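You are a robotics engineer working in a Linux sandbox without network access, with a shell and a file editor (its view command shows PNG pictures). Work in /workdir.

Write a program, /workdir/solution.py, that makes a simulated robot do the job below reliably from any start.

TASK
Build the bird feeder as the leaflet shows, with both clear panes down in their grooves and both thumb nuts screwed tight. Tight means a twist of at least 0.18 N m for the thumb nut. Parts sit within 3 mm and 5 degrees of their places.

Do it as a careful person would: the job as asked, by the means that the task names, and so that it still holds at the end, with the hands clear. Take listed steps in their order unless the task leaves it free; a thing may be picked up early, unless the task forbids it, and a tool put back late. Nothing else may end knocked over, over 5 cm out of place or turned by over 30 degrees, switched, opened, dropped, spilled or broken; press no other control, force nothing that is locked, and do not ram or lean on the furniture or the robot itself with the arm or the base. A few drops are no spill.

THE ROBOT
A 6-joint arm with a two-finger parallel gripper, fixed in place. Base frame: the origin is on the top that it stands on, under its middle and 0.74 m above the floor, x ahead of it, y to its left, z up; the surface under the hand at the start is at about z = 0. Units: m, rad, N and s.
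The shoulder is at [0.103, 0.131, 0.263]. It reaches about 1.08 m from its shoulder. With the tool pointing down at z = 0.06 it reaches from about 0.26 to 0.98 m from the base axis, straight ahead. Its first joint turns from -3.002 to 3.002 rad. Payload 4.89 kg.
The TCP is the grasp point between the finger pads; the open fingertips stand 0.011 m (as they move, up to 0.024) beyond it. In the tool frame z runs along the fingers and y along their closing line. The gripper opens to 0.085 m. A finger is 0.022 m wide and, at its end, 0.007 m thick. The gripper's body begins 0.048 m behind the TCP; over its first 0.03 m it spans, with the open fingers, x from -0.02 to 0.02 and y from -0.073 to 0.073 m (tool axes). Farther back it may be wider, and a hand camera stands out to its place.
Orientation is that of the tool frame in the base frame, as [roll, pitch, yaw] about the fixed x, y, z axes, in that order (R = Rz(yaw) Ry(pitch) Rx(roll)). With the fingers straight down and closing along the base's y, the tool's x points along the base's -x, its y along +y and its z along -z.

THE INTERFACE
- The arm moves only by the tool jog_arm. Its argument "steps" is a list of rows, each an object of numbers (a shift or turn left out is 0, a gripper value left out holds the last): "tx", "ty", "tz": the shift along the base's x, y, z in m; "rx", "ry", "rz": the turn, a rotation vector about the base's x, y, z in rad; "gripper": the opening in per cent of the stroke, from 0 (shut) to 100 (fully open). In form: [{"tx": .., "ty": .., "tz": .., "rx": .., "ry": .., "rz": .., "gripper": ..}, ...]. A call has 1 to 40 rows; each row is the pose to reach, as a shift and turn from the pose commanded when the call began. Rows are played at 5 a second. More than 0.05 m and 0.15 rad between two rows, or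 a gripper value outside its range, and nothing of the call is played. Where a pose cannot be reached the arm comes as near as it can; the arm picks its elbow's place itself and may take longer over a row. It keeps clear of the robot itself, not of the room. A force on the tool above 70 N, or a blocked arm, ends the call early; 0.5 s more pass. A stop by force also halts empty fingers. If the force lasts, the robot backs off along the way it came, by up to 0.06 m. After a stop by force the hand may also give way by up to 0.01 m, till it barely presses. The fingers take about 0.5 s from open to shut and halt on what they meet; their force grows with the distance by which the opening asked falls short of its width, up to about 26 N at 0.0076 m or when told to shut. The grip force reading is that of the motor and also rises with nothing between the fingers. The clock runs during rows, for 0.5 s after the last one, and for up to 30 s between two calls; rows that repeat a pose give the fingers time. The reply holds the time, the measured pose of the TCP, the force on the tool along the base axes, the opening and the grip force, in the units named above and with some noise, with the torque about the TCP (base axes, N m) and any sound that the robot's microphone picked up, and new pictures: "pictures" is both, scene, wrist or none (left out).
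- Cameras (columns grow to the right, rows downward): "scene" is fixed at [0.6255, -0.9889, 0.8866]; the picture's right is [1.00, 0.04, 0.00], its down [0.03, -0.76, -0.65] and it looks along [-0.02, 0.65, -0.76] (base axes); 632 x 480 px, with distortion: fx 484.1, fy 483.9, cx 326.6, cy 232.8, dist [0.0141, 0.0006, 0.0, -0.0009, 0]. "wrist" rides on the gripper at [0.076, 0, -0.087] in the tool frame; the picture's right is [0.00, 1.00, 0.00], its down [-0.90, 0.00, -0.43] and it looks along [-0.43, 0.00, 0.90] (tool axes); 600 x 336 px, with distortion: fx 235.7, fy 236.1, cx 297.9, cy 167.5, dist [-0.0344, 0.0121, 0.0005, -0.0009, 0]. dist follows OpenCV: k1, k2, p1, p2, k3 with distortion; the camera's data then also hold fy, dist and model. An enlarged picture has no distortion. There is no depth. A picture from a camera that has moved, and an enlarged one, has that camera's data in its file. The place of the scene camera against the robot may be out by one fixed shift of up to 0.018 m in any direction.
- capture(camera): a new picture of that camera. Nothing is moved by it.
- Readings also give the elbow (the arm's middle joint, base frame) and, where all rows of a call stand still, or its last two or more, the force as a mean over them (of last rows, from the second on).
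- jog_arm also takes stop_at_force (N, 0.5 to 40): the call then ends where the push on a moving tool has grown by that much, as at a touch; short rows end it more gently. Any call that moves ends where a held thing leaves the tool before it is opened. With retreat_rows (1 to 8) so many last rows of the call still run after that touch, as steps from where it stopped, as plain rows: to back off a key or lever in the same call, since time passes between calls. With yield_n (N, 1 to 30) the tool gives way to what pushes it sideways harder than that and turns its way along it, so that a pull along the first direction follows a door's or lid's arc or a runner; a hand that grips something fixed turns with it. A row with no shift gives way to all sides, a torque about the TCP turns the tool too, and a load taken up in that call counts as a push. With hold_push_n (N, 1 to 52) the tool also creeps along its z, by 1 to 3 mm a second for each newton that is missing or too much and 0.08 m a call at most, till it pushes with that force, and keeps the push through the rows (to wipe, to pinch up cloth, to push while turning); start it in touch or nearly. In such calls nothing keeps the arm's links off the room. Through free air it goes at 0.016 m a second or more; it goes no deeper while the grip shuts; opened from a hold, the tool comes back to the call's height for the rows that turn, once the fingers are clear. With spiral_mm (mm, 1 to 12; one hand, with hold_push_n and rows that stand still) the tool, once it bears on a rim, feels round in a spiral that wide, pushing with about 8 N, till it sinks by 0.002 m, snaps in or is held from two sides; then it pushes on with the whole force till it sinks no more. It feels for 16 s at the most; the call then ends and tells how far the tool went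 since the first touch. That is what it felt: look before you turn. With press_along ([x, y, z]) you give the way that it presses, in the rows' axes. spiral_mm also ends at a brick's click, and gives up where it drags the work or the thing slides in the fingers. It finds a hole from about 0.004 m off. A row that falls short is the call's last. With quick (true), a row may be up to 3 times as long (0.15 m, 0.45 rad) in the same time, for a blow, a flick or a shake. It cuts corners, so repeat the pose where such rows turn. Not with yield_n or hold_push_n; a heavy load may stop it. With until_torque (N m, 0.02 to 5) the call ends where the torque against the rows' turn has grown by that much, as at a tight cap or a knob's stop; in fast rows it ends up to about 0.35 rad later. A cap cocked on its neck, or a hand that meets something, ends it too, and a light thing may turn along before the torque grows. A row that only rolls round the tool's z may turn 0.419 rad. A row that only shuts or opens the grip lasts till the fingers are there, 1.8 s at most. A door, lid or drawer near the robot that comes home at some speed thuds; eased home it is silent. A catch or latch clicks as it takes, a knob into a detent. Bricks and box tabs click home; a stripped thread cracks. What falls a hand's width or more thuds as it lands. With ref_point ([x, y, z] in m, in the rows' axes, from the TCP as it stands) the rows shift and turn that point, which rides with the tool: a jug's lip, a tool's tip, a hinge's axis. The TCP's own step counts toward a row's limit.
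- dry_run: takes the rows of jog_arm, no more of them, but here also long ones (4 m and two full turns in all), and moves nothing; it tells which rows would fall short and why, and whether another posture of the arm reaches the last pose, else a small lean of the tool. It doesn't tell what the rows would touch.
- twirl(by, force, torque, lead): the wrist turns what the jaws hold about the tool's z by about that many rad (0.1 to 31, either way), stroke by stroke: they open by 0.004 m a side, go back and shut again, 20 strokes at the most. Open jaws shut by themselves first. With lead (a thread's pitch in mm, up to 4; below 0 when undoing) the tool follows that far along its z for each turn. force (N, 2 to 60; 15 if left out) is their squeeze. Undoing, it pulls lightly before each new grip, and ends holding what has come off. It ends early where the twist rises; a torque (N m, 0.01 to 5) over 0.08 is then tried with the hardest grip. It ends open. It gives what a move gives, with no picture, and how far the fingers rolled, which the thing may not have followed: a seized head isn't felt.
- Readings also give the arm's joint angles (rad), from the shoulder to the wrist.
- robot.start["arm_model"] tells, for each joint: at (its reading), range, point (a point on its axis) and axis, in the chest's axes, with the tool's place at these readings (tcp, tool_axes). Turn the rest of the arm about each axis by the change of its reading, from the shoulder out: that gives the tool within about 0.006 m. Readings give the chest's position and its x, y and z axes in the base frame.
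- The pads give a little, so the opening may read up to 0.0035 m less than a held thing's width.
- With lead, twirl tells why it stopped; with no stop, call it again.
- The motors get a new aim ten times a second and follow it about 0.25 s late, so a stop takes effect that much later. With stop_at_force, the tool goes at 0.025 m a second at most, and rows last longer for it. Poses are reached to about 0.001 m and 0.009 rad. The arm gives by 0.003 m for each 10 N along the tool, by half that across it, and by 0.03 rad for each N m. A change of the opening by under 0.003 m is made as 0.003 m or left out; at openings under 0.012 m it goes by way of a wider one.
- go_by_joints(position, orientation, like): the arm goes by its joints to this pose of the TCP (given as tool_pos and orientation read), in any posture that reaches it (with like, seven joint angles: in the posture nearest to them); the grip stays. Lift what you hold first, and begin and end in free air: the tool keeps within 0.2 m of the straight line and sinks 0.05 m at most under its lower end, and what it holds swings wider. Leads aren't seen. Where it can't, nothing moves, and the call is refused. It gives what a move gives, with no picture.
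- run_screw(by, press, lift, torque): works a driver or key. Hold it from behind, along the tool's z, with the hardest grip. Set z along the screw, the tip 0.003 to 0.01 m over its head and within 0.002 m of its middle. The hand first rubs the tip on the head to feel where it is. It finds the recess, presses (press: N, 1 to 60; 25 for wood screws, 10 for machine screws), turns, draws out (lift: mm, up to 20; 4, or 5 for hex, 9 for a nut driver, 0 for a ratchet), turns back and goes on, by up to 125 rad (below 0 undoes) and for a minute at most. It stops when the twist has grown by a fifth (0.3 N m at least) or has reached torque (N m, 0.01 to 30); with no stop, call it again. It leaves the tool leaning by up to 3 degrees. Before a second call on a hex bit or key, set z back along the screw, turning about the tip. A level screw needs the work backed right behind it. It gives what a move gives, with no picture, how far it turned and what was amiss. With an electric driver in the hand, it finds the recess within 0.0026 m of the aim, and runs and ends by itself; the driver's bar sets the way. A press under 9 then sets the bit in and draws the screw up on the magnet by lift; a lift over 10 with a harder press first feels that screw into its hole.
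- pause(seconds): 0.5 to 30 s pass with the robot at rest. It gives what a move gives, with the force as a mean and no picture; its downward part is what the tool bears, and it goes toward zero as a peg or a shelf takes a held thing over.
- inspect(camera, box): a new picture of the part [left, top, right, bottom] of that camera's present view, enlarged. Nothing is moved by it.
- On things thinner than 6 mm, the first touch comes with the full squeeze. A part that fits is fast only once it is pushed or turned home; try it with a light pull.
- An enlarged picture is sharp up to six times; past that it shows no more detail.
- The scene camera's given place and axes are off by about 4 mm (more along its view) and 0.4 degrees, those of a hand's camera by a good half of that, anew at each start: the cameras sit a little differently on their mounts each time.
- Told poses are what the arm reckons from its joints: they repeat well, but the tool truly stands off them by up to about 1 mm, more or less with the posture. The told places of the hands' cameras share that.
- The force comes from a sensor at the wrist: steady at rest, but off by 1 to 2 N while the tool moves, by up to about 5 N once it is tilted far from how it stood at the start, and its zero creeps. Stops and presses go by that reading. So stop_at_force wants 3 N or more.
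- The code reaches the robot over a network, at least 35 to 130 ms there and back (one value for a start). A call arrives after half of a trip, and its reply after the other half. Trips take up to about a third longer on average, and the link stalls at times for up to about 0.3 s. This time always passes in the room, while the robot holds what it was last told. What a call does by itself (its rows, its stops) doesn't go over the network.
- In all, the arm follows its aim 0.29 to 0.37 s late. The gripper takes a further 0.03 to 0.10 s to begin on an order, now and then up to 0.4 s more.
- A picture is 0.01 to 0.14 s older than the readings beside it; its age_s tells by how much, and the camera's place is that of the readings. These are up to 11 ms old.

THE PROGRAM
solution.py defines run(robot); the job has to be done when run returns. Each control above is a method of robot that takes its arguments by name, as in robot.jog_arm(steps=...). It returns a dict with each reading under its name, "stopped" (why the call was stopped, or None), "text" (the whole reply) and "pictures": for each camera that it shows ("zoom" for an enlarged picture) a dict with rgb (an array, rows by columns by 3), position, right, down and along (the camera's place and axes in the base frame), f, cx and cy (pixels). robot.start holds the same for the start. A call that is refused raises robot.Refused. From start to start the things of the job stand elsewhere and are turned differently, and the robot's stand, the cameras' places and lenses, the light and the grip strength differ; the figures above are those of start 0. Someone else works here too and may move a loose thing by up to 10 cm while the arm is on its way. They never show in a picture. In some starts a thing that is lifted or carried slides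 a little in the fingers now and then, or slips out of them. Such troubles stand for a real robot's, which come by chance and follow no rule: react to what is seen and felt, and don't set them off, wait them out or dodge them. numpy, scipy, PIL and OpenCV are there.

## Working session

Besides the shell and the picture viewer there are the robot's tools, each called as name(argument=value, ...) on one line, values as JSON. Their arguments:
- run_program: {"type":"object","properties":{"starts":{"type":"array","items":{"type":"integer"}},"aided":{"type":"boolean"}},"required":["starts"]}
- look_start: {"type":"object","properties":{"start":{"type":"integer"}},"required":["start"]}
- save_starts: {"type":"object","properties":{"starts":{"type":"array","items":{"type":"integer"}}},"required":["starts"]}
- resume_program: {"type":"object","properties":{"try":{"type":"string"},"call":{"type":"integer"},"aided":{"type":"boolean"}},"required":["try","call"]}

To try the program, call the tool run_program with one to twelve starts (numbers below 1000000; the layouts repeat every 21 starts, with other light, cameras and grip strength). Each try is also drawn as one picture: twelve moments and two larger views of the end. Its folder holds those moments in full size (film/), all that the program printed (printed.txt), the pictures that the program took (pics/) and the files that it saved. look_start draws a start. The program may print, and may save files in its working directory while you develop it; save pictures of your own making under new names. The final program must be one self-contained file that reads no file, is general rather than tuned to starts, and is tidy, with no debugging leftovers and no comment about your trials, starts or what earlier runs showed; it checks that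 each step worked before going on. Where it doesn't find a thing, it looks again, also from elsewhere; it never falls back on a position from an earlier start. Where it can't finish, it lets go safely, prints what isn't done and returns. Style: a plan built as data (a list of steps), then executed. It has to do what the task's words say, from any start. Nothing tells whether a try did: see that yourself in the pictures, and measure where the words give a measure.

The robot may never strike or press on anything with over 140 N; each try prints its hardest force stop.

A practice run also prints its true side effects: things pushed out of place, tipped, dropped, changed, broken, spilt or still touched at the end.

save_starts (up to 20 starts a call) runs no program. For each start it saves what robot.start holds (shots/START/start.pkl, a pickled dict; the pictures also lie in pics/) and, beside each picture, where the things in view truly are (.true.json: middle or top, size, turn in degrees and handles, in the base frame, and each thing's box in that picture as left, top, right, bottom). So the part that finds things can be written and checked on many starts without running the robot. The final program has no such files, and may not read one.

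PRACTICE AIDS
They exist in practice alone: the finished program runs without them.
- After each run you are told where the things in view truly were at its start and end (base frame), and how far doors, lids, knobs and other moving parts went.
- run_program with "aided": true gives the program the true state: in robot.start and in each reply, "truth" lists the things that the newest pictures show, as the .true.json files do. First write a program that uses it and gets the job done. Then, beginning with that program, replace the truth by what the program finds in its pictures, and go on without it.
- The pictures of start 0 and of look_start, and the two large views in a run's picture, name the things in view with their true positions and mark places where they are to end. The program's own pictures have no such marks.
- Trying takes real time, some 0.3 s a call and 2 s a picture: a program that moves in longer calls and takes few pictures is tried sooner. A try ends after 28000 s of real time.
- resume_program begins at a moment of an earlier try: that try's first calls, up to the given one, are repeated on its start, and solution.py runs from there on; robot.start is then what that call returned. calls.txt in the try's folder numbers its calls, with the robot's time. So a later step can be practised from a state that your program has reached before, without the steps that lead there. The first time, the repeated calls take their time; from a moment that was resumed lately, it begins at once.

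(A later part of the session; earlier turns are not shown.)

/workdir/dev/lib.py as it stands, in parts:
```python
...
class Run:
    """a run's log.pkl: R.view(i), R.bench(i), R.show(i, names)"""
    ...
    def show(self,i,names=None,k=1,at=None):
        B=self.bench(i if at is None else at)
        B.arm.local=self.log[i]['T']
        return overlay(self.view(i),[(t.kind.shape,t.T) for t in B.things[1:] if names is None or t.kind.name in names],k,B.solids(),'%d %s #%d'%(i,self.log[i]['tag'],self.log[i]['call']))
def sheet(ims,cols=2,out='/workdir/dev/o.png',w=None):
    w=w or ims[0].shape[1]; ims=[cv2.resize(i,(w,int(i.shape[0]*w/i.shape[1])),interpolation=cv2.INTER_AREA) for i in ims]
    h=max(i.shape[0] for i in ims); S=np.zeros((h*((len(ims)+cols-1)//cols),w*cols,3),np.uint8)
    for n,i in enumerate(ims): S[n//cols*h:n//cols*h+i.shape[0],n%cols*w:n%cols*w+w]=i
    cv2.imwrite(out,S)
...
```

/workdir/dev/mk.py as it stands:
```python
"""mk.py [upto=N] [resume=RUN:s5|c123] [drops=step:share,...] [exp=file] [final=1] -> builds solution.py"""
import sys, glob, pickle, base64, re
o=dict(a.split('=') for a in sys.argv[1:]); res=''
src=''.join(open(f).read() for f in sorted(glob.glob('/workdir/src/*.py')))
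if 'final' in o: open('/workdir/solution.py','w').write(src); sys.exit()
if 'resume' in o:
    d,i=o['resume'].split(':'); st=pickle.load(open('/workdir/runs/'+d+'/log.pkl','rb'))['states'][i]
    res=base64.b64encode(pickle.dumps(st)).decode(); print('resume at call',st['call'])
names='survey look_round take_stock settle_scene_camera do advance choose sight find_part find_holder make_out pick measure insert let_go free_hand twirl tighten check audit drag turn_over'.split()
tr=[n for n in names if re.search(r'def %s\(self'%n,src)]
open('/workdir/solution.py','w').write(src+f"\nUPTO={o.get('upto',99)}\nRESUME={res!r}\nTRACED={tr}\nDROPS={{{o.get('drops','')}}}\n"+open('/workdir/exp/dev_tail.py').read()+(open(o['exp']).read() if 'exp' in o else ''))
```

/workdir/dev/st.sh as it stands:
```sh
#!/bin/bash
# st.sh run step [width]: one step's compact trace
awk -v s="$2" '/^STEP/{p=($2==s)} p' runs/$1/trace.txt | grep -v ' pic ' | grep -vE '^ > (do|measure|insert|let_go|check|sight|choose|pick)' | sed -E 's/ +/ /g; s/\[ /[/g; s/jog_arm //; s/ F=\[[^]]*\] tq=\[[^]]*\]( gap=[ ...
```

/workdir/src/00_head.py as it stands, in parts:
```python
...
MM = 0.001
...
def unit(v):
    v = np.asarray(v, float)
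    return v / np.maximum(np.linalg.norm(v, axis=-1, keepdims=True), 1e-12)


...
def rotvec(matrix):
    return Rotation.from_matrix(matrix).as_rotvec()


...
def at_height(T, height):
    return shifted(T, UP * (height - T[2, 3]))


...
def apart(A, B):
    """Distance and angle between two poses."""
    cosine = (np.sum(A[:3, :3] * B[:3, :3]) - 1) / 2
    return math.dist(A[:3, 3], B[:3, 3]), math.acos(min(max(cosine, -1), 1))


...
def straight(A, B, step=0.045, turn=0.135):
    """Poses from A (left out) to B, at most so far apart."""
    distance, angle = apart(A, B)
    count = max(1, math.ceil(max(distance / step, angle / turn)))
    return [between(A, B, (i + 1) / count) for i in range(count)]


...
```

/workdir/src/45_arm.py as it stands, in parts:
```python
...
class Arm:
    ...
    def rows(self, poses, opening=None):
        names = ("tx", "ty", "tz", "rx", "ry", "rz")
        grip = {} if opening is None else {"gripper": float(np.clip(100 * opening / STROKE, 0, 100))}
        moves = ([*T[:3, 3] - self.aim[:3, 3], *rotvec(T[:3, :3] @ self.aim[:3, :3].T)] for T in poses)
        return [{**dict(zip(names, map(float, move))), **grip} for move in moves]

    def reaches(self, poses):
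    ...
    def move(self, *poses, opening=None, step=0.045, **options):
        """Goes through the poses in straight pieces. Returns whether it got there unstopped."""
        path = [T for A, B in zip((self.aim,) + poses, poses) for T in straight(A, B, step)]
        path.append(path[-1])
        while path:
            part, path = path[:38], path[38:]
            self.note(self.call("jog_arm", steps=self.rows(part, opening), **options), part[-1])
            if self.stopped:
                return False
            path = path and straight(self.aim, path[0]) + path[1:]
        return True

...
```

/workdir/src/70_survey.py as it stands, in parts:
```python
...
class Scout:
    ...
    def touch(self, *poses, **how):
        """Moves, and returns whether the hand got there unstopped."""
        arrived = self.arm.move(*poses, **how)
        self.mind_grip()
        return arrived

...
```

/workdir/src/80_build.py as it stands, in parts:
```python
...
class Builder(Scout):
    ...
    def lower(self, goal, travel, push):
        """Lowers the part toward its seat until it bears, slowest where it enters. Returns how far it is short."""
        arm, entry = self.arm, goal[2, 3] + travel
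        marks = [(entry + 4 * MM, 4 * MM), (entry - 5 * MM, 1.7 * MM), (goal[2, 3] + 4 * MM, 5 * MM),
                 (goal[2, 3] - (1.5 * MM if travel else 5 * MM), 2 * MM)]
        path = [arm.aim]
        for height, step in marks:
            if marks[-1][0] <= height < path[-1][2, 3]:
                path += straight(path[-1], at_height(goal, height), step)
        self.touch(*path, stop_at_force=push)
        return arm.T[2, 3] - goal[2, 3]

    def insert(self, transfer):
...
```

```bash
cd /workdir; python3 - <<'EOF'
import re
def sub(f,a,b):
    s=open(f).read(); assert s.count(a)==1,(f,a,s.count(a)); open(f,'w').write(s.replace(a,b))
sub('src/45_arm.py','''        moves = ([*T[:3, 3] - self.aim[:3, 3], *rotvec(T[:3, :3] @ self.aim[:3, :3].T)] for T in poses)
        return [{**dict(zip(names, map(float, move))), **grip} for move in moves]
''','''        rows, last = [], np.zeros(3)
        for T in poses:
            turn = rotvec(T[:3, :3] @ self.aim[:3, :3].T)
            last = min((turn, turn - 2 * math.pi * unit(turn)), key=lambda way: math.dist(way, last))
            rows.append({**dict(zip(names, map(float, (*T[:3, 3] - self.aim[:3, 3], *last)))), **grip})
        return rows
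''')
sub('src/45_arm.py','''            part, path = path[:38], path[38:]
''','''            count = next((i for i, T in enumerate(path) if i == 38 or apart(self.aim, T)[1] > 2.8), len(path))
            part, path = path[:count], path[count:]
''')
sub('src/80_build.py','''        marks = [(entry + 4 * MM, 4 * MM), (entry - 5 * MM, 1.7 * MM), (goal[2, 3] + 4 * MM, 5 * MM),
                 (goal[2, 3] - (1.5 * MM if travel else 5 * MM), 2 * MM)]
        path = [arm.aim]
        for height, step in marks:
            if marks[-1][0] <= height < path[-1][2, 3]:
                path += straight(path[-1], at_height(goal, height), step)
        self.touch(*path, stop_at_force=push)
        return arm.T[2, 3] - goal[2, 3]
''','''        path, bottom = [arm.aim], goal[2, 3] - (1.5 * MM if travel else 5 * MM)
        for height, step in ((entry + 4 * MM, 4), (entry - 5 * MM, 1.3), (goal[2, 3] + 5 * MM, 5), (bottom, 1.1)):
            if bottom <= height < path[-1][2, 3]:
                path += straight(path[-1], at_height(goal, height), step * MM)
        if not self.touch(*path, stop_at_force=push) and arm.T[2, 3] > goal[2, 3] + 2 * MM:
            # The hand gives way after a stop, so it feels its way down once more.
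            self.touch(at_height(goal, max(arm.T[2, 3] - 6 * MM, bottom)), step=0.6 * MM, stop_at_force=push)
        return arm.T[2, 3] - goal[2, 3]
''')
EOF
grep -n 'PERCH\|IN_HAND' src/80_build.py; dev/st.sh 018_start12 12 200 | grep -v dry | sed -n 14,50p; python3 - <<'EOF'
exec(open('/workdir/dev/lib.py').read())
R=Run('018_start12')
i=[k for k,l in enumerate(R.log) if l['tag']=='find_part']; print(i,[(R.log[k]['cam'],R.log[k]['zoom']) for k in i])
sheet([R.show(k,['pane'],at=i[-1]+1) for k in i[:6]],2,w=600)
EOF
```

```text
5:IN_HAND = leeway(1.2, 0.5, 2, 0.5, 2, 0.5)
99:                fits.append(fit(shape, T, views, IN_HAND, 3.5 * MM, others, pinch))
 > find_part pane 
 #348 n=6 d=[-67.6 16.6 104.4] at [295.8 -62.2 230.3] gap=84.8 g=0 
 #352 n=21 d=[83.5 -81.7 0.1] at [379.4 -144.1 230.4] gap=84.8 g=0 
 > make_out pane 
 < make_out m=0.92 c=0.27 n=907 [343.7 -67.8 7.1] [-0.85, 0.18, 166.58]
 sure? 0.92+0.27 at [343.7 -67.8 7.1]
 sure? 0.92+0.27 at [343.7 -67.8 7.1]
 < found [343.7 -67.8 7.1] [-0.85, 0.18, 166.58] gable stand
 > audit 
 #407 n=13 d=[218.8 80.9 64.1] at [598.3 -63.1 294.6] gap=84.8 g=0 
 #411 n=30 d=[45. 126.8 -0. ] at [643.2 63.3 294.6] gap=84.8 g=0 
 fit[refit] feeder floor m=0.87 n=2264 moved [-0. -0.4 0.1] [-0.08, -0.02, 0.02]
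 fit[audit] seed wedge m=0.99 n=490 moved [-0. -0.9 1.5] [0.61, 0.21, -0.16]
 fit[audit] perch m=1.00 n=316 moved [1.6 0.4 -0.2] [-0.17, -0.24, 0.0]
 fit[audit] perch m=0.97 n=420 moved [2. 0.5 -0.6] [-0.16, -0.08, -0.0]
 fit[audit] water dish m=0.87 n=524 moved [-1. 0.5 1.2] [0.1, -0.24, 0.0]
 fit[audit] water dish m=0.90 n=528 moved [0.3 0.2 0.9] [0.1, -0.19, 0.0]
 fit[audit] suet peg m=0.81 n=192 moved [-0.1 0.2 0.3] [0.13, -0.04, 0.0]
 fit[audit] suet peg m=0.78 n=184 moved [-0.3 0.6 0.5] [-0.57, -0.4, 0.0]
 fit[audit] suet roll m=0.95 n=700 moved [-0.4 -0.1 1.4] [-0.32, -0.2, -0.0]
 fit[audit] suet roll m=0.91 n=698 moved [0.5 -0.9 1. ] [-0.19, -0.16, 0.0]
 fit[audit] gable m=0.96 n=1084 moved [0.3 0.4 0.8] [0.03, 0.26, -0.2]
 fit[audit] gable m=0.94 n=1098 moved [-0.9 0.1 0.9] [-0.06, -0.12, -0.02]
 fit[audit] pane m=0.93 n=492 moved [-0.1 -0.1 0.8] [-0.05, 0.17, -0.02]
 > advance pane pane c413
 < choose cost 0.8 pinch (0, 0, 66) lean 7 open 19 berth feeder floor
 #416 n=19 d=[-298.4 -131.5 -170.2] at [344.4 -67.9 124.8] gap=18.8 g=0 
 sure? 0.93+1.00 at [360.2 6.4 -0. ]
 fit[sight] pane m=0.81 n=338 moved [0.5 -0.1 -0. ] [0.27, 0.01, 0.18]
 #420 n=2 d=[-0.4 0.5 -0. ] at [344.5 -67.6 124.7] gap=18.8 g=0 
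 #421 n=11 stop_a=6 d=[0. 0. -37.] at [344.6 -67.5 87.7] gap=18.8 g=0 
 #422 n=2 d=[0. 0. 0.] at [344.6 -67.5 87.7] F=[-0.4 1.6 0.8] gap=2.8 g=23 
 #424 n=37 d=[270.7 31.6 121.9] at [615.3 -35.9 209.9] F=[0.1 1.1 0.5] gap=2.8 g=23 
 fit[refit] feeder floor m=0.92 n=984 moved [0.2 0.8 0.2] [0.05, -0.04, 0.03]
 fit[measure] pane m=0.85 n=274 moved [-0.6 -0.2 -1.9] [-0.17, -0.62, 0.09]
 #428 n=2 stop_a=8 d=[-0.9 1. -1.7] at [614.3 -35.1 207.5] F=[-0.3 1.5 -0.2] gap=2.8 g=22 
 #429 n=29 stop_a=6 d=[0. 0. -96.5] at [614.8 -35. 111.9] F=[0.4 0.7 1.6] gap=2.8 g=24 
[141, 142, 143, 144, 145] [('wrist', False), ('wrist', True), ('wrist', False), ('wrist', True), ('scene', False)]
```

View /workdir/dev/o.png

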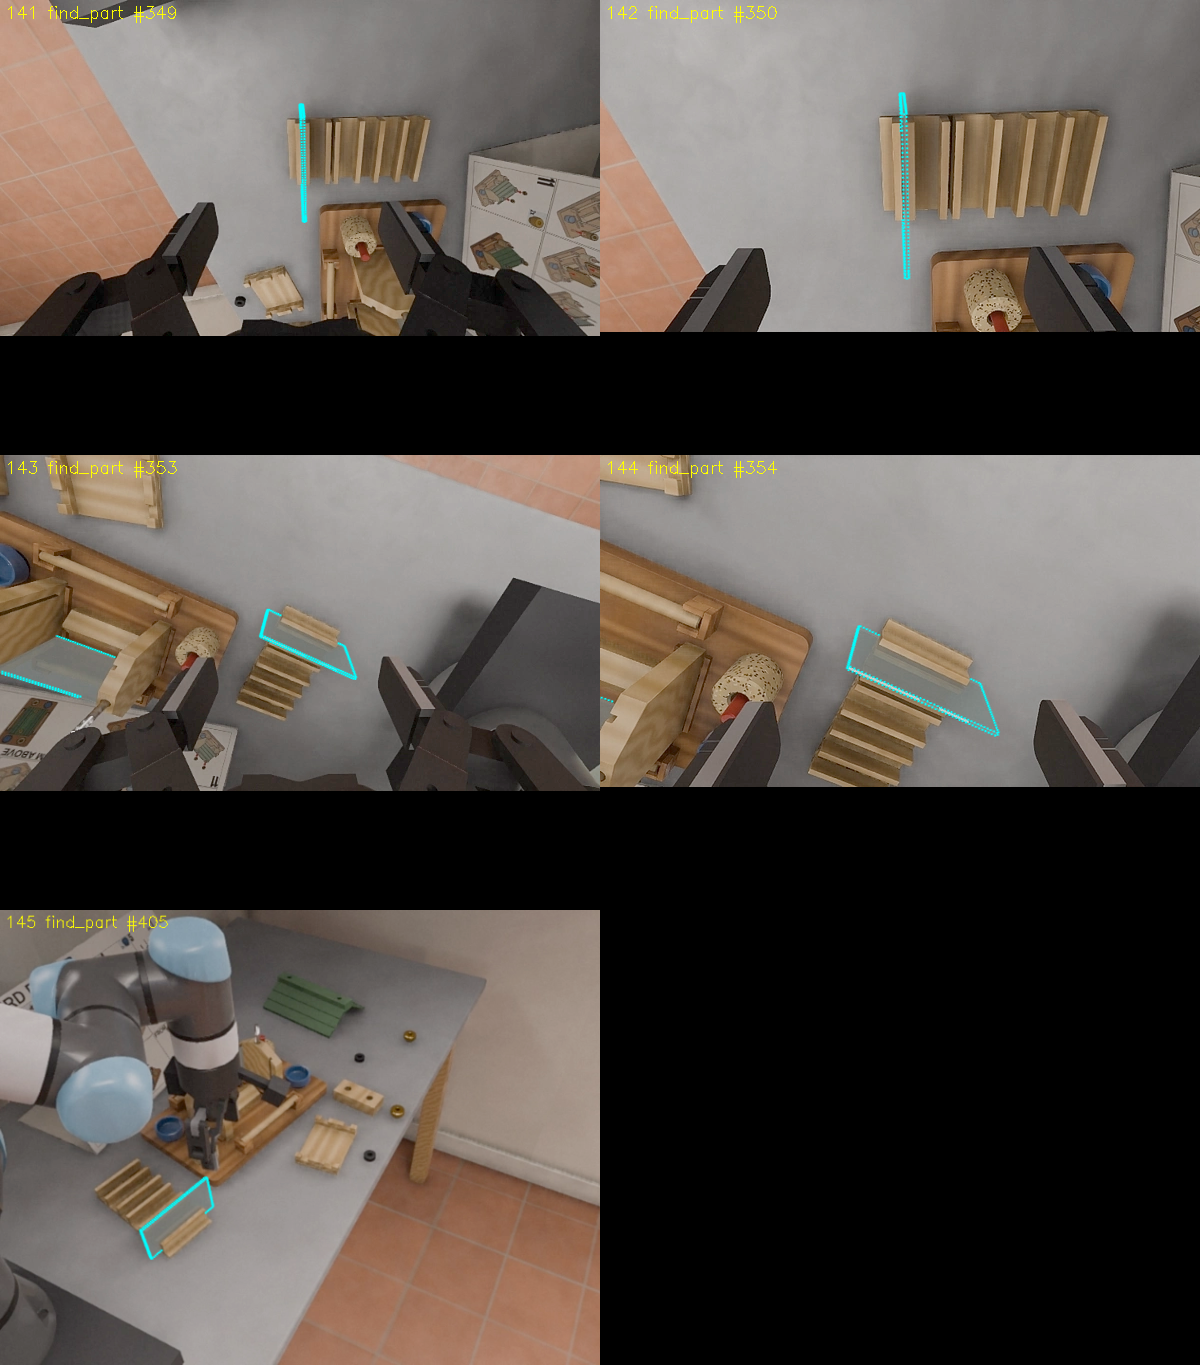

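```bash
cd /workdir; python3 dev/mk.py
```

```text
(no output)
```

run_program(starts=[13,14,15,16,17,18,19,1,2,4,5,7])

```text
start 13: the program ran to its end; ended at 918 s after 590 calls; force stops 0; side effects: none; picture: runs/019_start13/film.png
truly, at the start (base frame, m): feeder floor middle [0.542, -0.256, 0.085], turned -39.0 degrees; gable middle [0.303, -0.126, 0.061], turned -133.0 degrees; hopper pane middle [0.242, -0.191, 0.044], turned -43.0 degrees; perch middle [0.408, -0.431, 0.02], turned -54.0 degrees; suet peg middle [0.514, -0.559, 0.045], turned -81.0 degrees; suet roll middle [0.693, -0.631, 0.023], turned -159.0 degrees; water dish middle [0.233, -0.305, 0.017], turned -30.0 degrees; sealing washer middle [0.809, -0.363, 0.005], turned 12.0 degrees; gable middle [0.341, -0.084, 0.061], turned -133.0 degrees; hopper pane middle [0.27, -0.162, 0.044], turned -43.0 degrees; perch middle [0.444, -0.405, 0.02], turned -54.0 degrees; suet peg middle [0.562, -0.551, 0.045], turned -81.0 degrees; suet roll middle [0.843, -0.703, 0.023], turned -164.0 degrees; water dish middle [0.361, 0.072, 0.017], turned -38.0 degrees; sealing washer middle [0.628, -0.494, 0.005], turned -54.0 degrees; seed wedge middle [0.316, -0.326, 0.013], turned 38.0 degrees
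truly, at the end (base frame, m): feeder floor middle [0.543, -0.254, 0.085], turned -40.0 degrees; gable middle [0.489, -0.209, 0.073], turned -40.0 degrees; hopper pane middle [0.519, -0.28, 0.068], turned -40.0 degrees; perch middle [0.489, -0.32, 0.036], turned -40.0 degrees; suet peg middle [0.416, -0.206, 0.046], turned -74.0 degrees; suet roll middle [0.67, -0.302, 0.041], turned -142.0 degrees; water dish middle [0.612, -0.371, 0.023], turned 11.0 degrees; sealing washer middle [0.809, -0.363, 0.005], turned 12.0 degrees; gable middle [0.596, -0.299, 0.073], turned 140.0 degrees; hopper pane middle [0.566, -0.225, 0.068], turned -40.0 degrees; perch middle [0.598, -0.19, 0.036], turned -40.0 degrees; suet peg middle [0.669, -0.302, 0.046], turned -60.0 degrees; suet roll middle [0.416, -0.206, 0.041], turned -93.0 degrees; water dish middle [0.474, -0.138, 0.023], turned -61.0 degrees; sealing washer middle [0.628, -0.494, 0.005], turned -54.0 degrees; seed wedge middle [0.543, -0.254, 0.031], turned 140.0 degrees
Trouble with the pane: the pane left the fingers
Trouble with the pane: the pane is nowhere to be seen
Trouble with the roof: no grip reaches the roof
Trouble with the roof: no grip reaches the roof
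Trouble with the roof: no grip reaches the roof
Trouble with the roof: no grip reaches the roof
Trouble with the roof: no grip reaches the roof
Trouble with the roof: no grip reaches the roof
Trouble with the roof: no grip reaches the roof
Trouble with the roof: no grip reaches the roof
Stopped: the roof can't be put in its place
left [13, 14, 15, 16, 17] t=918

start 14: the program ran to its end; ended at 1225 s after 646 calls; force stops 0; side effects: none; picture: runs/019_start14/film.png
truly, at the start (base frame, m): feeder floor middle [0.443, -0.357, 0.085], turned -46.0 degrees; gable middle [0.282, -0.15, 0.061], turned -131.0 degrees; hopper pane middle [0.224, -0.217, 0.044], turned -41.0 degrees; perch middle [0.339, -0.515, 0.02], turned -44.0 degrees; suet peg middle [0.424, -0.61, 0.045], turned -39.0 degrees; suet roll middle [0.649, -0.687, 0.023], turned -12.0 degrees; water dish middle [0.16, -0.262, 0.017], turned -109.0 degrees; sealing washer middle [0.613, -0.63, 0.005], turned -134.0 degrees; gable middle [0.319, -0.107, 0.061], turned -131.0 degrees; hopper pane middle [0.25, -0.187, 0.044], turned -41.0 degrees; perch middle [0.37, -0.483, 0.02], turned -44.0 degrees; suet peg middle [0.454, -0.572, 0.045], turned -39.0 degrees; suet roll middle [0.676, -0.805, 0.023], turned -73.0 degrees; water dish middle [0.326, -0.006, 0.017], turned -123.0 degrees; sealing washer middle [0.483, -0.64, 0.005], turned -40.0 degrees; seed wedge middle [0.244, -0.398, 0.013], turned -52.0 degrees
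truly, at the end (base frame, m): feeder floor middle [0.443, -0.355, 0.085], turned -47.0 degrees; gable middle [0.491, -0.407, 0.073], turned 133.0 degrees; perch middle [0.382, -0.414, 0.036], turned -47.0 degrees; suet peg middle [0.323, -0.293, 0.046], turned -37.0 degrees; suet roll middle [0.563, -0.418, 0.041], turned -1.0 degrees; water dish middle [0.498, -0.48, 0.023], turned -90.0 degrees; sealing washer middle [0.396, -0.304, 0.152], turned -142.0 degrees; gable middle [0.396, -0.305, 0.073], turned -47.0 degrees; perch middle [0.506, -0.298, 0.036], turned -47.0 degrees; suet peg middle [0.563, -0.418, 0.046], turned -25.0 degrees; suet roll middle [0.323, -0.293, 0.041], turned 53.0 degrees; water dish middle [0.388, -0.231, 0.023], turned 178.0 degrees; sealing washer middle [0.491, -0.407, 0.152], turned -38.0 degrees; feeder roof middle [0.444, -0.356, 0.119], turned 133.0 degrees; thumb nut middle [0.395, -0.304, 0.165], turned 138.0 degrees; thumb nut middle [0.491, -0.407, 0.165], turned -96.0 degrees
Trouble with the perch: the perch doesn't go into its place
Trouble with the perch: the perch doesn't go into its place
left [] t=1225

start 15: the program ran to its end; ended at 1025 s after 469 calls; force stops 0; side effects: none; picture: runs/019_start15/film.png
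truly, at the start (base frame, m): feeder floor middle [0.525, -0.285, 0.085], turned -41.0 degrees; gable middle [0.34, -0.099, 0.061], turned -139.0 degrees; hopper pane middle [0.273, -0.157, 0.044], turned -49.0 degrees; perch middle [0.403, -0.441, 0.02], turned -47.0 degrees; suet peg middle [0.497, -0.564, 0.045], turned -17.0 degrees; suet roll middle [0.68, -0.601, 0.023], turned 47.0 degrees; water dish middle [0.406, 0.029, 0.017], turned -91.0 degrees; sealing washer middle [0.551, -0.649, 0.005], turned -155.0 degrees; gable middle [0.383, -0.061, 0.061], turned -139.0 degrees; hopper pane middle [0.303, -0.131, 0.044], turned -49.0 degrees; perch middle [0.435, -0.411, 0.02], turned -47.0 degrees; suet peg middle [0.511, -0.518, 0.045], turned -17.0 degrees; suet roll middle [0.622, -0.52, 0.023], turned 3.0 degrees; water dish middle [0.201, -0.247, 0.017], turned -8.0 degrees; sealing washer middle [0.738, -0.679, 0.005], turned -18.0 degrees; seed wedge middle [0.297, -0.31, 0.013], turned -81.0 degrees
truly, at the end (base frame, m): feeder floor middle [0.522, -0.286, 0.085], turned -42.0 degrees; gable middle [0.575, -0.333, 0.073], turned 138.0 degrees; hopper pane middle [0.498, -0.313, 0.068], turned -42.0 degrees; perch middle [0.466, -0.35, 0.036], turned -42.0 degrees; suet peg middle [0.397, -0.233, 0.046], turned -11.0 degrees; suet roll middle [0.398, -0.233, 0.041], turned 49.0 degrees; water dish middle [0.458, -0.167, 0.023], turned -147.0 degrees; sealing washer middle [0.574, -0.333, 0.152], turned -135.0 degrees; gable middle [0.471, -0.239, 0.073], turned -43.0 degrees; perch middle [0.58, -0.224, 0.036], turned -42.0 degrees; suet peg middle [0.647, -0.339, 0.046], turned -5.0 degrees; suet roll middle [0.648, -0.338, 0.041], turned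 20.0 degrees; water dish middle [0.588, -0.405, 0.023], turned 8.0 degrees; sealing washer middle [0.471, -0.239, 0.152], turned 141.0 degrees; feeder roof middle [0.522, -0.286, 0.119], turned -42.0 degrees; thumb nut middle [0.47, -0.239, 0.165], turned 115.0 degrees
left [] t=1024

start 16: the program ran to its end; ended at 1389 s after 752 calls; force stops 0; side effects: none; picture: runs/019_start16/film.png
truly, at the start (base frame, m): feeder floor middle [0.558, -0.323, 0.085], turned -46.0 degrees; gable middle [0.412, -0.115, 0.061], turned -152.0 degrees; hopper pane middle [0.334, -0.157, 0.044], turned -62.0 degrees; perch middle [0.415, -0.478, 0.02], turned -44.0 degrees; suet peg middle [0.509, -0.551, 0.045], turned -50.0 degrees; suet roll middle [0.67, -0.714, 0.023], turned 29.0 degrees; water dish middle [0.184, -0.187, 0.017], turned -175.0 degrees; sealing washer middle [0.928, -0.597, 0.005], turned 59.0 degrees; gable middle [0.463, -0.088, 0.061], turned -152.0 degrees; hopper pane middle [0.369, -0.138, 0.044], turned -62.0 degrees; perch middle [0.445, -0.446, 0.02], turned -44.0 degrees; suet peg middle [0.546, -0.52, 0.045], turned -50.0 degrees; suet roll middle [0.631, -0.6, 0.023], turned -178.0 degrees; water dish middle [0.254, -0.052, 0.017], turned -73.0 degrees; sealing washer middle [0.677, -0.252, 0.005], turned -41.0 degrees; seed wedge middle [0.326, -0.327, 0.013], turned 167.0 degrees
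truly, at the end (base frame, m): feeder floor middle [0.551, -0.327, 0.085], turned -45.0 degrees; gable middle [0.601, -0.377, 0.073], turned 135.0 degrees; perch middle [0.491, -0.387, 0.036], turned -45.0 degrees; suet peg middle [0.429, -0.268, 0.046], turned -52.0 degrees; suet roll middle [0.43, -0.268, 0.041], turned 21.0 degrees; water dish middle [0.61, -0.45, 0.023], turned 160.0 degrees; sealing washer middle [0.503, -0.277, 0.152], turned 31.0 degrees; perch middle [0.612, -0.268, 0.036], turned -45.0 degrees; suet peg middle [0.673, -0.386, 0.046], turned -39.0 degrees; suet roll middle [0.673, -0.386, 0.041], turned -169.0 degrees; water dish middle [0.494, -0.204, 0.023], turned 41.0 degrees; sealing washer middle [0.601, -0.376, 0.152], turned 7.0 degrees; feeder roof middle [0.552, -0.327, 0.119], turned 135.0 degrees; thumb nut middle [0.601, -0.377, 0.165], turned 152.0 degrees; thumb nut middle [0.502, -0.277, 0.165], turned 78.0 degrees; leaflet middle [0.723, -0.119, 0.133], turned -44.0 degrees
Trouble with the perch: the perch doesn't go into its place
left [] t=1389

start 17: the program ran to its end; ended at 1401 s after 731 calls; force stops 0; side effects: none; picture: runs/019_start17/film.png
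truly, at the start (base frame, m): feeder floor middle [0.254, 0.544, 0.085], turned 44.0 degrees; gable middle [0.055, 0.329, 0.061], turned -67.0 degrees; hopper pane middle [0.089, 0.247, 0.044], turned 23.0 degrees; perch middle [0.431, 0.423, 0.02], turned 37.0 degrees; suet peg middle [0.562, 0.539, 0.045], turned 76.0 degrees; suet roll middle [0.661, 0.645, 0.023], turned 150.0 degrees; water dish middle [0.258, 0.229, 0.017], turned -93.0 degrees; sealing washer middle [0.64, 0.717, 0.005], turned 91.0 degrees; gable middle [0.033, 0.381, 0.061], turned -67.0 degrees; hopper pane middle [0.074, 0.284, 0.044], turned 23.0 degrees; perch middle [0.404, 0.458, 0.02], turned 37.0 degrees; suet peg middle [0.515, 0.551, 0.045], turned 76.0 degrees; suet roll middle [0.503, 0.674, 0.023], turned 107.0 degrees; water dish middle [0.198, 0.149, 0.017], turned 18.0 degrees; sealing washer middle [0.467, 0.618, 0.005], turned 110.0 degrees; seed wedge middle [0.363, 0.321, 0.013], turned -36.0 degrees
truly, at the end (base frame, m): feeder floor middle [0.251, 0.54, 0.085], turned 45.0 degrees; gable middle [0.202, 0.491, 0.073], turned 45.0 degrees; hopper pane middle [0.09, 0.245, 0.044], turned 23.0 degrees; perch middle [0.311, 0.481, 0.036], turned 45.0 degrees; suet peg middle [0.192, 0.418, 0.046], turned 93.0 degrees; suet roll middle [0.192, 0.419, 0.041], turned 165.0 degrees; water dish middle [0.374, 0.599, 0.023], turned -69.0 degrees; sealing washer middle [0.64, 0.717, 0.005], turned 91.0 degrees; gable middle [0.301, 0.589, 0.073], turned -135.0 degrees; hopper pane middle [0.237, 0.577, 0.086], turned 45.0 degrees; perch middle [0.192, 0.601, 0.036], turned 45.0 degrees; suet peg middle [0.31, 0.662, 0.046], turned 100.0 degrees; suet roll middle [0.311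, 0.662, 0.041], turned 117.0 degrees; water dish middle [0.128, 0.481, 0.023], turned 97.0 degrees; sealing washer middle [0.467, 0.618, 0.005], turned 110.0 degrees; seed wedge middle [0.252, 0.54, 0.031], turned 45.0 degrees
Trouble with the pane: the pane doesn't go into its place
Stopped: the pane can't be put in its place
left [6, 11, 12, 13, 14, 15, 16, 17] t=1401

start 18: the program ran to its end; ended at 103 s after 81 calls; force stops 0; side effects: none; picture: runs/019_start18/film.png
truly, at the start (base frame, m): feeder floor middle [0.474, -0.375, 0.085], turned -45.0 degrees; gable middle [0.303, -0.159, 0.061], turned -135.0 degrees; hopper pane middle [0.241, -0.222, 0.044], turned -45.0 degrees; perch middle [0.319, -0.501, 0.02], turned -69.0 degrees; suet peg middle [0.41, -0.618, 0.045], turned -33.0 degrees; suet roll middle [0.571, -0.709, 0.023], turned -117.0 degrees; water dish middle [0.13, -0.332, 0.017], turned -22.0 degrees; sealing washer middle [0.645, -0.752, 0.005], turned -168.0 degrees; gable middle [0.343, -0.118, 0.061], turned -135.0 degrees; hopper pane middle [0.269, -0.193, 0.044], turned -45.0 degrees; perch middle [0.36, -0.485, 0.02], turned -69.0 degrees; suet peg middle [0.436, -0.578, 0.045], turned -33.0 degrees; suet roll middle [0.807, -0.736, 0.023], turned 26.0 degrees; water dish middle [0.257, -0.021, 0.017], turned -129.0 degrees; sealing washer middle [0.646, -0.818, 0.005], turned -167.0 degrees; seed wedge middle [0.246, -0.414, 0.013], turned 52.0 degrees
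truly, at the end (base frame, m): feeder floor middle [0.474, -0.375, 0.085], turned -45.0 degrees; gable middle [0.303, -0.159, 0.061], turned -135.0 degrees; hopper pane middle [0.241, -0.222, 0.044], turned -45.0 degrees; perch middle [0.319, -0.501, 0.02], turned -69.0 degrees; suet peg middle [0.41, -0.618, 0.045], turned -33.0 degrees; suet roll middle [0.571, -0.709, 0.023], turned -117.0 degrees; water dish middle [0.13, -0.332, 0.017], turned -22.0 degrees; sealing washer middle [0.645, -0.752, 0.005], turned -168.0 degrees; gable middle [0.343, -0.118, 0.061], turned -135.0 degrees; hopper pane middle [0.269, -0.193, 0.044], turned -45.0 degrees; perch middle [0.36, -0.485, 0.02], turned -69.0 degrees; suet peg middle [0.436, -0.578, 0.045], turned -33.0 degrees; suet roll middle [0.807, -0.736, 0.023], turned 26.0 degrees; water dish middle [0.257, -0.021, 0.017], turned -129.0 degrees; sealing washer middle [0.646, -0.818, 0.005], turned -167.0 degrees; seed wedge middle [0.246, -0.414, 0.013], turned 52.0 degrees
Stopped: the views of the feeder floor don't agree
left [0, 1, 2, 3, 4, 5, 6, 7, 8, 9, 10, 11, 12, 13, 14, 15, 16, 17] t=103

start 19: the program ran to its end; ended at 1387 s after 772 calls; force stops 0; side effects: none; picture: runs/019_start19/film.png
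truly, at the start (base frame, m): feeder floor middle [0.551, -0.315, 0.085], turned -44.0 degrees; gable middle [0.332, -0.142, 0.061], turned -124.0 degrees; hopper pane middle [0.283, -0.216, 0.044], turned -34.0 degrees; perch middle [0.389, -0.469, 0.02], turned -20.0 degrees; suet peg middle [0.505, -0.567, 0.045], turned -82.0 degrees; suet roll middle [0.609, -0.68, 0.023], turned -55.0 degrees; water dish middle [0.194, -0.273, 0.017], turned -48.0 degrees; sealing washer middle [0.48, -0.645, 0.005], turned -120.0 degrees; gable middle [0.364, -0.095, 0.061], turned -124.0 degrees; hopper pane middle [0.305, -0.182, 0.044], turned -34.0 degrees; perch middle [0.404, -0.427, 0.02], turned -20.0 degrees; suet peg middle [0.552, -0.561, 0.045], turned -82.0 degrees; suet roll middle [0.786, -0.76, 0.023], turned -45.0 degrees; water dish middle [0.432, -0.007, 0.017], turned 50.0 degrees; sealing washer middle [0.675, -0.655, 0.005], turned -93.0 degrees; seed wedge middle [0.258, -0.375, 0.013], turned -59.0 degrees
truly, at the end (base frame, m): feeder floor middle [0.551, -0.313, 0.085], turned -44.0 degrees; gable middle [0.602, -0.361, 0.073], turned 137.0 degrees; hopper pane middle [0.526, -0.339, 0.068], turned -43.0 degrees; perch middle [0.494, -0.375, 0.036], turned -44.0 degrees; suet peg middle [0.428, -0.257, 0.046], turned -77.0 degrees; suet roll middle [0.675, -0.369, 0.041], turned -42.0 degrees; water dish middle [0.49, -0.192, 0.023], turned -8.0 degrees; sealing washer middle [0.602, -0.361, 0.152], turned -96.0 degrees; gable middle [0.501, -0.265, 0.073], turned -44.0 degrees; perch middle [0.611, -0.252, 0.036], turned -44.0 degrees; suet peg middle [0.675, -0.368, 0.046], turned -57.0 degrees; suet roll middle [0.428, -0.257, 0.041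], turned 0.0 degrees; water dish middle [0.614, -0.434, 0.023], turned 25.0 degrees; sealing washer middle [0.5, -0.265, 0.152], turned -81.0 degrees; seed wedge middle [0.551, -0.312, 0.031], turned -44.0 degrees; feeder roof middle [0.552, -0.313, 0.119], turned -44.0 degrees
Trouble with the pane: the pane left the fingers
left [] t=1387

start 1: the program ran to its end; ended at 1062 s after 497 calls; force stops 0; side effects: none; picture: runs/019_start1/film.png
truly, at the start (base frame, m): feeder floor middle [0.556, -0.264, 0.085], turned -46.0 degrees; gable middle [0.381, -0.084, 0.061], turned -158.0 degrees; hopper pane middle [0.299, -0.118, 0.044], turned -68.0 degrees; perch middle [0.429, -0.451, 0.02], turned -34.0 degrees; suet peg middle [0.634, -0.572, 0.045], turned -14.0 degrees; suet roll middle [0.763, -0.684, 0.023], turned -32.0 degrees; water dish middle [0.235, -0.182, 0.017], turned -32.0 degrees; sealing washer middle [0.641, -0.698, 0.005], turned -20.0 degrees; gable middle [0.434, -0.063, 0.061], turned -158.0 degrees; hopper pane middle [0.336, -0.103, 0.044], turned -68.0 degrees; perch middle [0.454, -0.415, 0.02], turned -34.0 degrees; suet peg middle [0.645, -0.526, 0.045], turned -14.0 degrees; suet roll middle [0.514, -0.547, 0.023], turned -48.0 degrees; water dish middle [0.178, -0.249, 0.017], turned -83.0 degrees; sealing washer middle [0.313, -0.411, 0.005], turned 94.0 degrees; seed wedge middle [0.28, -0.331, 0.013], turned -75.0 degrees
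truly, at the end (base frame, m): feeder floor middle [0.555, -0.263, 0.085], turned -46.0 degrees; gable middle [0.507, -0.212, 0.073], turned -46.0 degrees; perch middle [0.494, -0.322, 0.036], turned -47.0 degrees; suet peg middle [0.434, -0.201, 0.046], turned -4.0 degrees; suet roll middle [0.435, -0.201, 0.041], turned -28.0 degrees; water dish middle [0.611, -0.387, 0.023], turned -7.0 degrees; sealing washer middle [0.507, -0.212, 0.152], turned -4.0 degrees; gable middle [0.603, -0.313, 0.073], turned 134.0 degrees; perch middle [0.617, -0.204, 0.036], turned -47.0 degrees; suet peg middle [0.675, -0.324, 0.046], turned -16.0 degrees; suet roll middle [0.676, -0.325, 0.041], turned -28.0 degrees; water dish middle [0.499, -0.139, 0.023], turned -45.0 degrees; sealing washer middle [0.604, -0.314, 0.152], turned 125.0 degrees; feeder roof middle [0.555, -0.263, 0.119], turned -46.0 degrees; thumb nut middle [0.603, -0.313, 0.165], turned 40.0 degrees; thumb nut middle [0.506, -0.212, 0.165], turned -168.0 degrees
Trouble with the thumb nut: the thumb nut left the fingers
left [] t=1062

start 2: the program did not end by itself; ended at 60 s after 28 calls; force stops 0; side effects: none; picture: runs/019_start2/film.png
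truly, at the start (base frame, m): feeder floor middle [0.536, -0.296, 0.085], turned -42.0 degrees; gable middle [0.315, -0.086, 0.061], turned -104.0 degrees; hopper pane middle [0.293, -0.172, 0.044], turned -14.0 degrees; perch middle [0.393, -0.437, 0.02], turned -54.0 degrees; suet peg middle [0.494, -0.539, 0.045], turned -54.0 degrees; suet roll middle [0.663, -0.505, 0.023], turned -41.0 degrees; water dish middle [0.276, -0.404, 0.017], turned 43.0 degrees; sealing washer middle [0.658, -0.591, 0.005], turned -106.0 degrees; gable middle [0.329, -0.031, 0.061], turned -104.0 degrees; hopper pane middle [0.303, -0.133, 0.044], turned -14.0 degrees; perch middle [0.429, -0.411, 0.02], turned -54.0 degrees; suet peg middle [0.533, -0.51, 0.045], turned -54.0 degrees; suet roll middle [0.606, -0.675, 0.023], turned 12.0 degrees; water dish middle [0.188, -0.196, 0.017], turned 109.0 degrees; sealing washer middle [0.731, -0.25, 0.005], turned 178.0 degrees; seed wedge middle [0.296, -0.332, 0.013], turned -51.0 degrees
truly, at the end (base frame, m): feeder floor middle [0.536, -0.296, 0.085], turned -42.0 degrees; gable middle [0.315, -0.086, 0.061], turned -104.0 degrees; hopper pane middle [0.293, -0.172, 0.044], turned -14.0 degrees; perch middle [0.393, -0.437, 0.02], turned -54.0 degrees; suet peg middle [0.494, -0.539, 0.045], turned -54.0 degrees; suet roll middle [0.663, -0.505, 0.023], turned -41.0 degrees; water dish middle [0.276, -0.404, 0.017], turned 43.0 degrees; sealing washer middle [0.658, -0.591, 0.005], turned -106.0 degrees; gable middle [0.329, -0.031, 0.061], turned -104.0 degrees; hopper pane middle [0.303, -0.133, 0.044], turned -14.0 degrees; perch middle [0.429, -0.411, 0.02], turned -54.0 degrees; suet peg middle [0.533, -0.51, 0.045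], turned -54.0 degrees; suet roll middle [0.606, -0.675, 0.023], turned 12.0 degrees; water dish middle [0.188, -0.196, 0.017], turned 109.0 degrees; sealing washer middle [0.731, -0.25, 0.005], turned 178.0 degrees; seed wedge middle [0.296, -0.332, 0.013], turned -51.0 degrees

start 4: the program ran to its end; ended at 123 s after 51 calls; force stops 0; side effects: none; picture: runs/019_start4/film.png
truly, at the start (base frame, m): feeder floor middle [0.526, -0.285, 0.085], turned -49.0 degrees; gable middle [0.355, -0.056, 0.061], turned -141.0 degrees; hopper pane middle [0.286, -0.112, 0.044], turned -51.0 degrees; perch middle [0.376, -0.441, 0.02], turned -56.0 degrees; suet peg middle [0.481, -0.543, 0.045], turned -36.0 degrees; suet roll middle [0.719, -0.659, 0.023], turned -116.0 degrees; water dish middle [0.238, -0.32, 0.017], turned 139.0 degrees; sealing washer middle [0.657, -0.475, 0.005], turned -14.0 degrees; gable middle [0.399, -0.019, 0.061], turned -141.0 degrees; hopper pane middle [0.317, -0.087, 0.044], turned -51.0 degrees; perch middle [0.412, -0.417, 0.02], turned -56.0 degrees; suet peg middle [0.509, -0.504, 0.045], turned -36.0 degrees; suet roll middle [0.629, -0.691, 0.023], turned -43.0 degrees; water dish middle [0.189, -0.152, 0.017], turned -32.0 degrees; sealing washer middle [0.639, -0.561, 0.005], turned 46.0 degrees; seed wedge middle [0.3, -0.287, 0.013], turned -46.0 degrees
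truly, at the end (base frame, m): feeder floor middle [0.526, -0.285, 0.085], turned -49.0 degrees; gable middle [0.355, -0.056, 0.061], turned -141.0 degrees; hopper pane middle [0.286, -0.112, 0.044], turned -51.0 degrees; perch middle [0.376, -0.441, 0.02], turned -56.0 degrees; suet peg middle [0.481, -0.543, 0.045], turned -36.0 degrees; suet roll middle [0.719, -0.659, 0.023], turned -116.0 degrees; water dish middle [0.238, -0.32, 0.017], turned 139.0 degrees; sealing washer middle [0.657, -0.475, 0.005], turned -14.0 degrees; gable middle [0.399, -0.019, 0.061], turned -141.0 degrees; hopper pane middle [0.317, -0.087, 0.044], turned -51.0 degrees; perch middle [0.412, -0.417, 0.02], turned -56.0 degrees; suet peg middle [0.509, -0.504, 0.045], turned -36.0 degrees; suet roll middle [0.629, -0.691, 0.023], turned -43.0 degrees; water dish middle [0.189, -0.152, 0.017], turned -32.0 degrees; sealing washer middle [0.639, -0.561, 0.005], turned 46.0 degrees; seed wedge middle [0.364, -0.3, 0.013], turned -46.0 degrees
Trouble with the seed wedge: no grip reaches the seed wedge
Trouble with the seed wedge: no grip reaches the seed wedge
Trouble with the seed wedge: no grip reaches the seed wedge
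Trouble with the seed wedge: no grip reaches the seed wedge
Trouble with the seed wedge: no grip reaches the seed wedge
Trouble with the seed wedge: no grip reaches the seed wedge
Trouble with the seed wedge: no grip reaches the seed wedge
Trouble with the seed wedge: no grip reaches the seed wedge
Stopped: the seed wedge can't be put in its place
left [0, 1, 2, 3, 4, 5, 6, 7, 8, 9, 10, 11, 12, 13, 14, 15, 16, 17] t=123

start 5: the program ran to its end; ended at 1098 s after 517 calls; force stops 0; side effects: none; picture: runs/019_start5/film.png
truly, at the start (base frame, m): feeder floor middle [0.268, 0.533, 0.085], turned 56.0 degrees; gable middle [0.069, 0.337, 0.061], turned -38.0 degrees; hopper pane middle [0.138, 0.282, 0.044], turned 52.0 degrees; perch middle [0.483, 0.404, 0.02], turned 47.0 degrees; suet peg middle [0.578, 0.504, 0.045], turned 39.0 degrees; suet roll middle [0.704, 0.769, 0.023], turned 143.0 degrees; water dish middle [0.239, 0.21, 0.017], turned -11.0 degrees; sealing washer middle [0.518, 0.614, 0.005], turned 57.0 degrees; gable middle [0.024, 0.372, 0.061], turned -38.0 degrees; hopper pane middle [0.107, 0.306, 0.044], turned 52.0 degrees; perch middle [0.451, 0.434, 0.02], turned 47.0 degrees; suet peg middle [0.548, 0.542, 0.045], turned 39.0 degrees; suet roll middle [0.684, 0.628, 0.023], turned 101.0 degrees; water dish middle [0.332, 0.243, 0.017], turned 176.0 degrees; sealing washer middle [0.74, 0.693, 0.005], turned 122.0 degrees; seed wedge middle [0.301, 0.325, 0.013], turned 45.0 degrees
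truly, at the end (base frame, m): feeder floor middle [0.266, 0.532, 0.085], turned 56.0 degrees; gable middle [0.305, 0.59, 0.073], turned -124.0 degrees; hopper pane middle [0.296, 0.513, 0.068], turned 56.0 degrees; perch middle [0.337, 0.485, 0.036], turned 56.0 degrees; suet peg middle [0.232, 0.401, 0.046], turned 55.0 degrees; suet roll middle [0.231, 0.401, 0.041], turned -111.0 degrees; water dish middle [0.157, 0.452, 0.023], turned -5.0 degrees; sealing washer middle [0.305, 0.59, 0.152], turned 76.0 degrees; gable middle [0.227, 0.474, 0.073], turned 56.0 degrees; perch middle [0.197, 0.581, 0.036], turned 56.0 degrees; suet peg middle [0.301, 0.664, 0.046], turned 62.0 degrees; suet roll middle [0.301, 0.664, 0.041], turned 115.0 degrees; water dish middle [0.375, 0.613, 0.023], turned -156.0 degrees; sealing washer middle [0.227, 0.474, 0.152], turned 135.0 degrees; seed wedge middle [0.266, 0.532, 0.031], turned -124.0 degrees; feeder roof middle [0.266, 0.533, 0.119], turned -124.0 degrees
Trouble with the seed wedge: the seed wedge left the fingers
Trouble with the pane: the pane left the fingers
left [] t=1098

start 7: the program ran to its end; ended at 1188 s after 572 calls; force stops 0; side effects: none; picture: runs/019_start7/film.png
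truly, at the start (base frame, m): feeder floor middle [0.519, -0.328, 0.085], turned -42.0 degrees; gable middle [0.351, -0.044, 0.061], turned -127.0 degrees; hopper pane middle [0.297, -0.115, 0.044], turned -37.0 degrees; perch middle [0.375, -0.49, 0.02], turned -31.0 degrees; suet peg middle [0.447, -0.584, 0.045], turned -55.0 degrees; suet roll middle [0.541, -0.665, 0.023], turned 5.0 degrees; water dish middle [0.16, -0.329, 0.017], turned 178.0 degrees; sealing washer middle [0.616, -0.773, 0.005], turned -12.0 degrees; gable middle [0.385, 0.001, 0.061], turned -127.0 degrees; hopper pane middle [0.321, -0.083, 0.044], turned -37.0 degrees; perch middle [0.397, -0.452, 0.02], turned -31.0 degrees; suet peg middle [0.486, -0.557, 0.045], turned -55.0 degrees; suet roll middle [0.668, -0.73, 0.023], turned 53.0 degrees; water dish middle [0.253, -0.201, 0.017], turned -27.0 degrees; sealing washer middle [0.67, -0.469, 0.005], turned -88.0 degrees; seed wedge middle [0.288, -0.309, 0.013], turned -54.0 degrees
truly, at the end (base frame, m): feeder floor middle [0.518, -0.326, 0.085], turned -43.0 degrees; gable middle [0.569, -0.374, 0.073], turned 137.0 degrees; perch middle [0.461, -0.389, 0.036], turned -43.0 degrees; suet peg middle [0.393, -0.272, 0.046], turned -51.0 degrees; suet roll middle [0.642, -0.38, 0.041], turned 26.0 degrees; water dish middle [0.454, -0.206, 0.023], turned -132.0 degrees; sealing washer middle [0.466, -0.279, 0.152], turned -4.0 degrees; gable middle [0.467, -0.279, 0.073], turned -43.0 degrees; hopper pane middle [0.493, -0.353, 0.068], turned -43.0 degrees; perch middle [0.576, -0.265, 0.036], turned -43.0 degrees; suet peg middle [0.642, -0.38, 0.046], turned -29.0 degrees; suet roll middle [0.392, -0.272, 0.041], turned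 -150.0 degrees; water dish middle [0.581, -0.446, 0.023], turned -35.0 degrees; sealing washer middle [0.568, -0.374, 0.152], turned -83.0 degrees; feeder roof middle [0.518, -0.327, 0.119], turned -43.0 degrees; thumb nut middle [0.569, -0.374, 0.165], turned 59.0 degrees
Trouble with the perch: the fingers shut to 0 mm instead of on the perch
left [] t=1188
```

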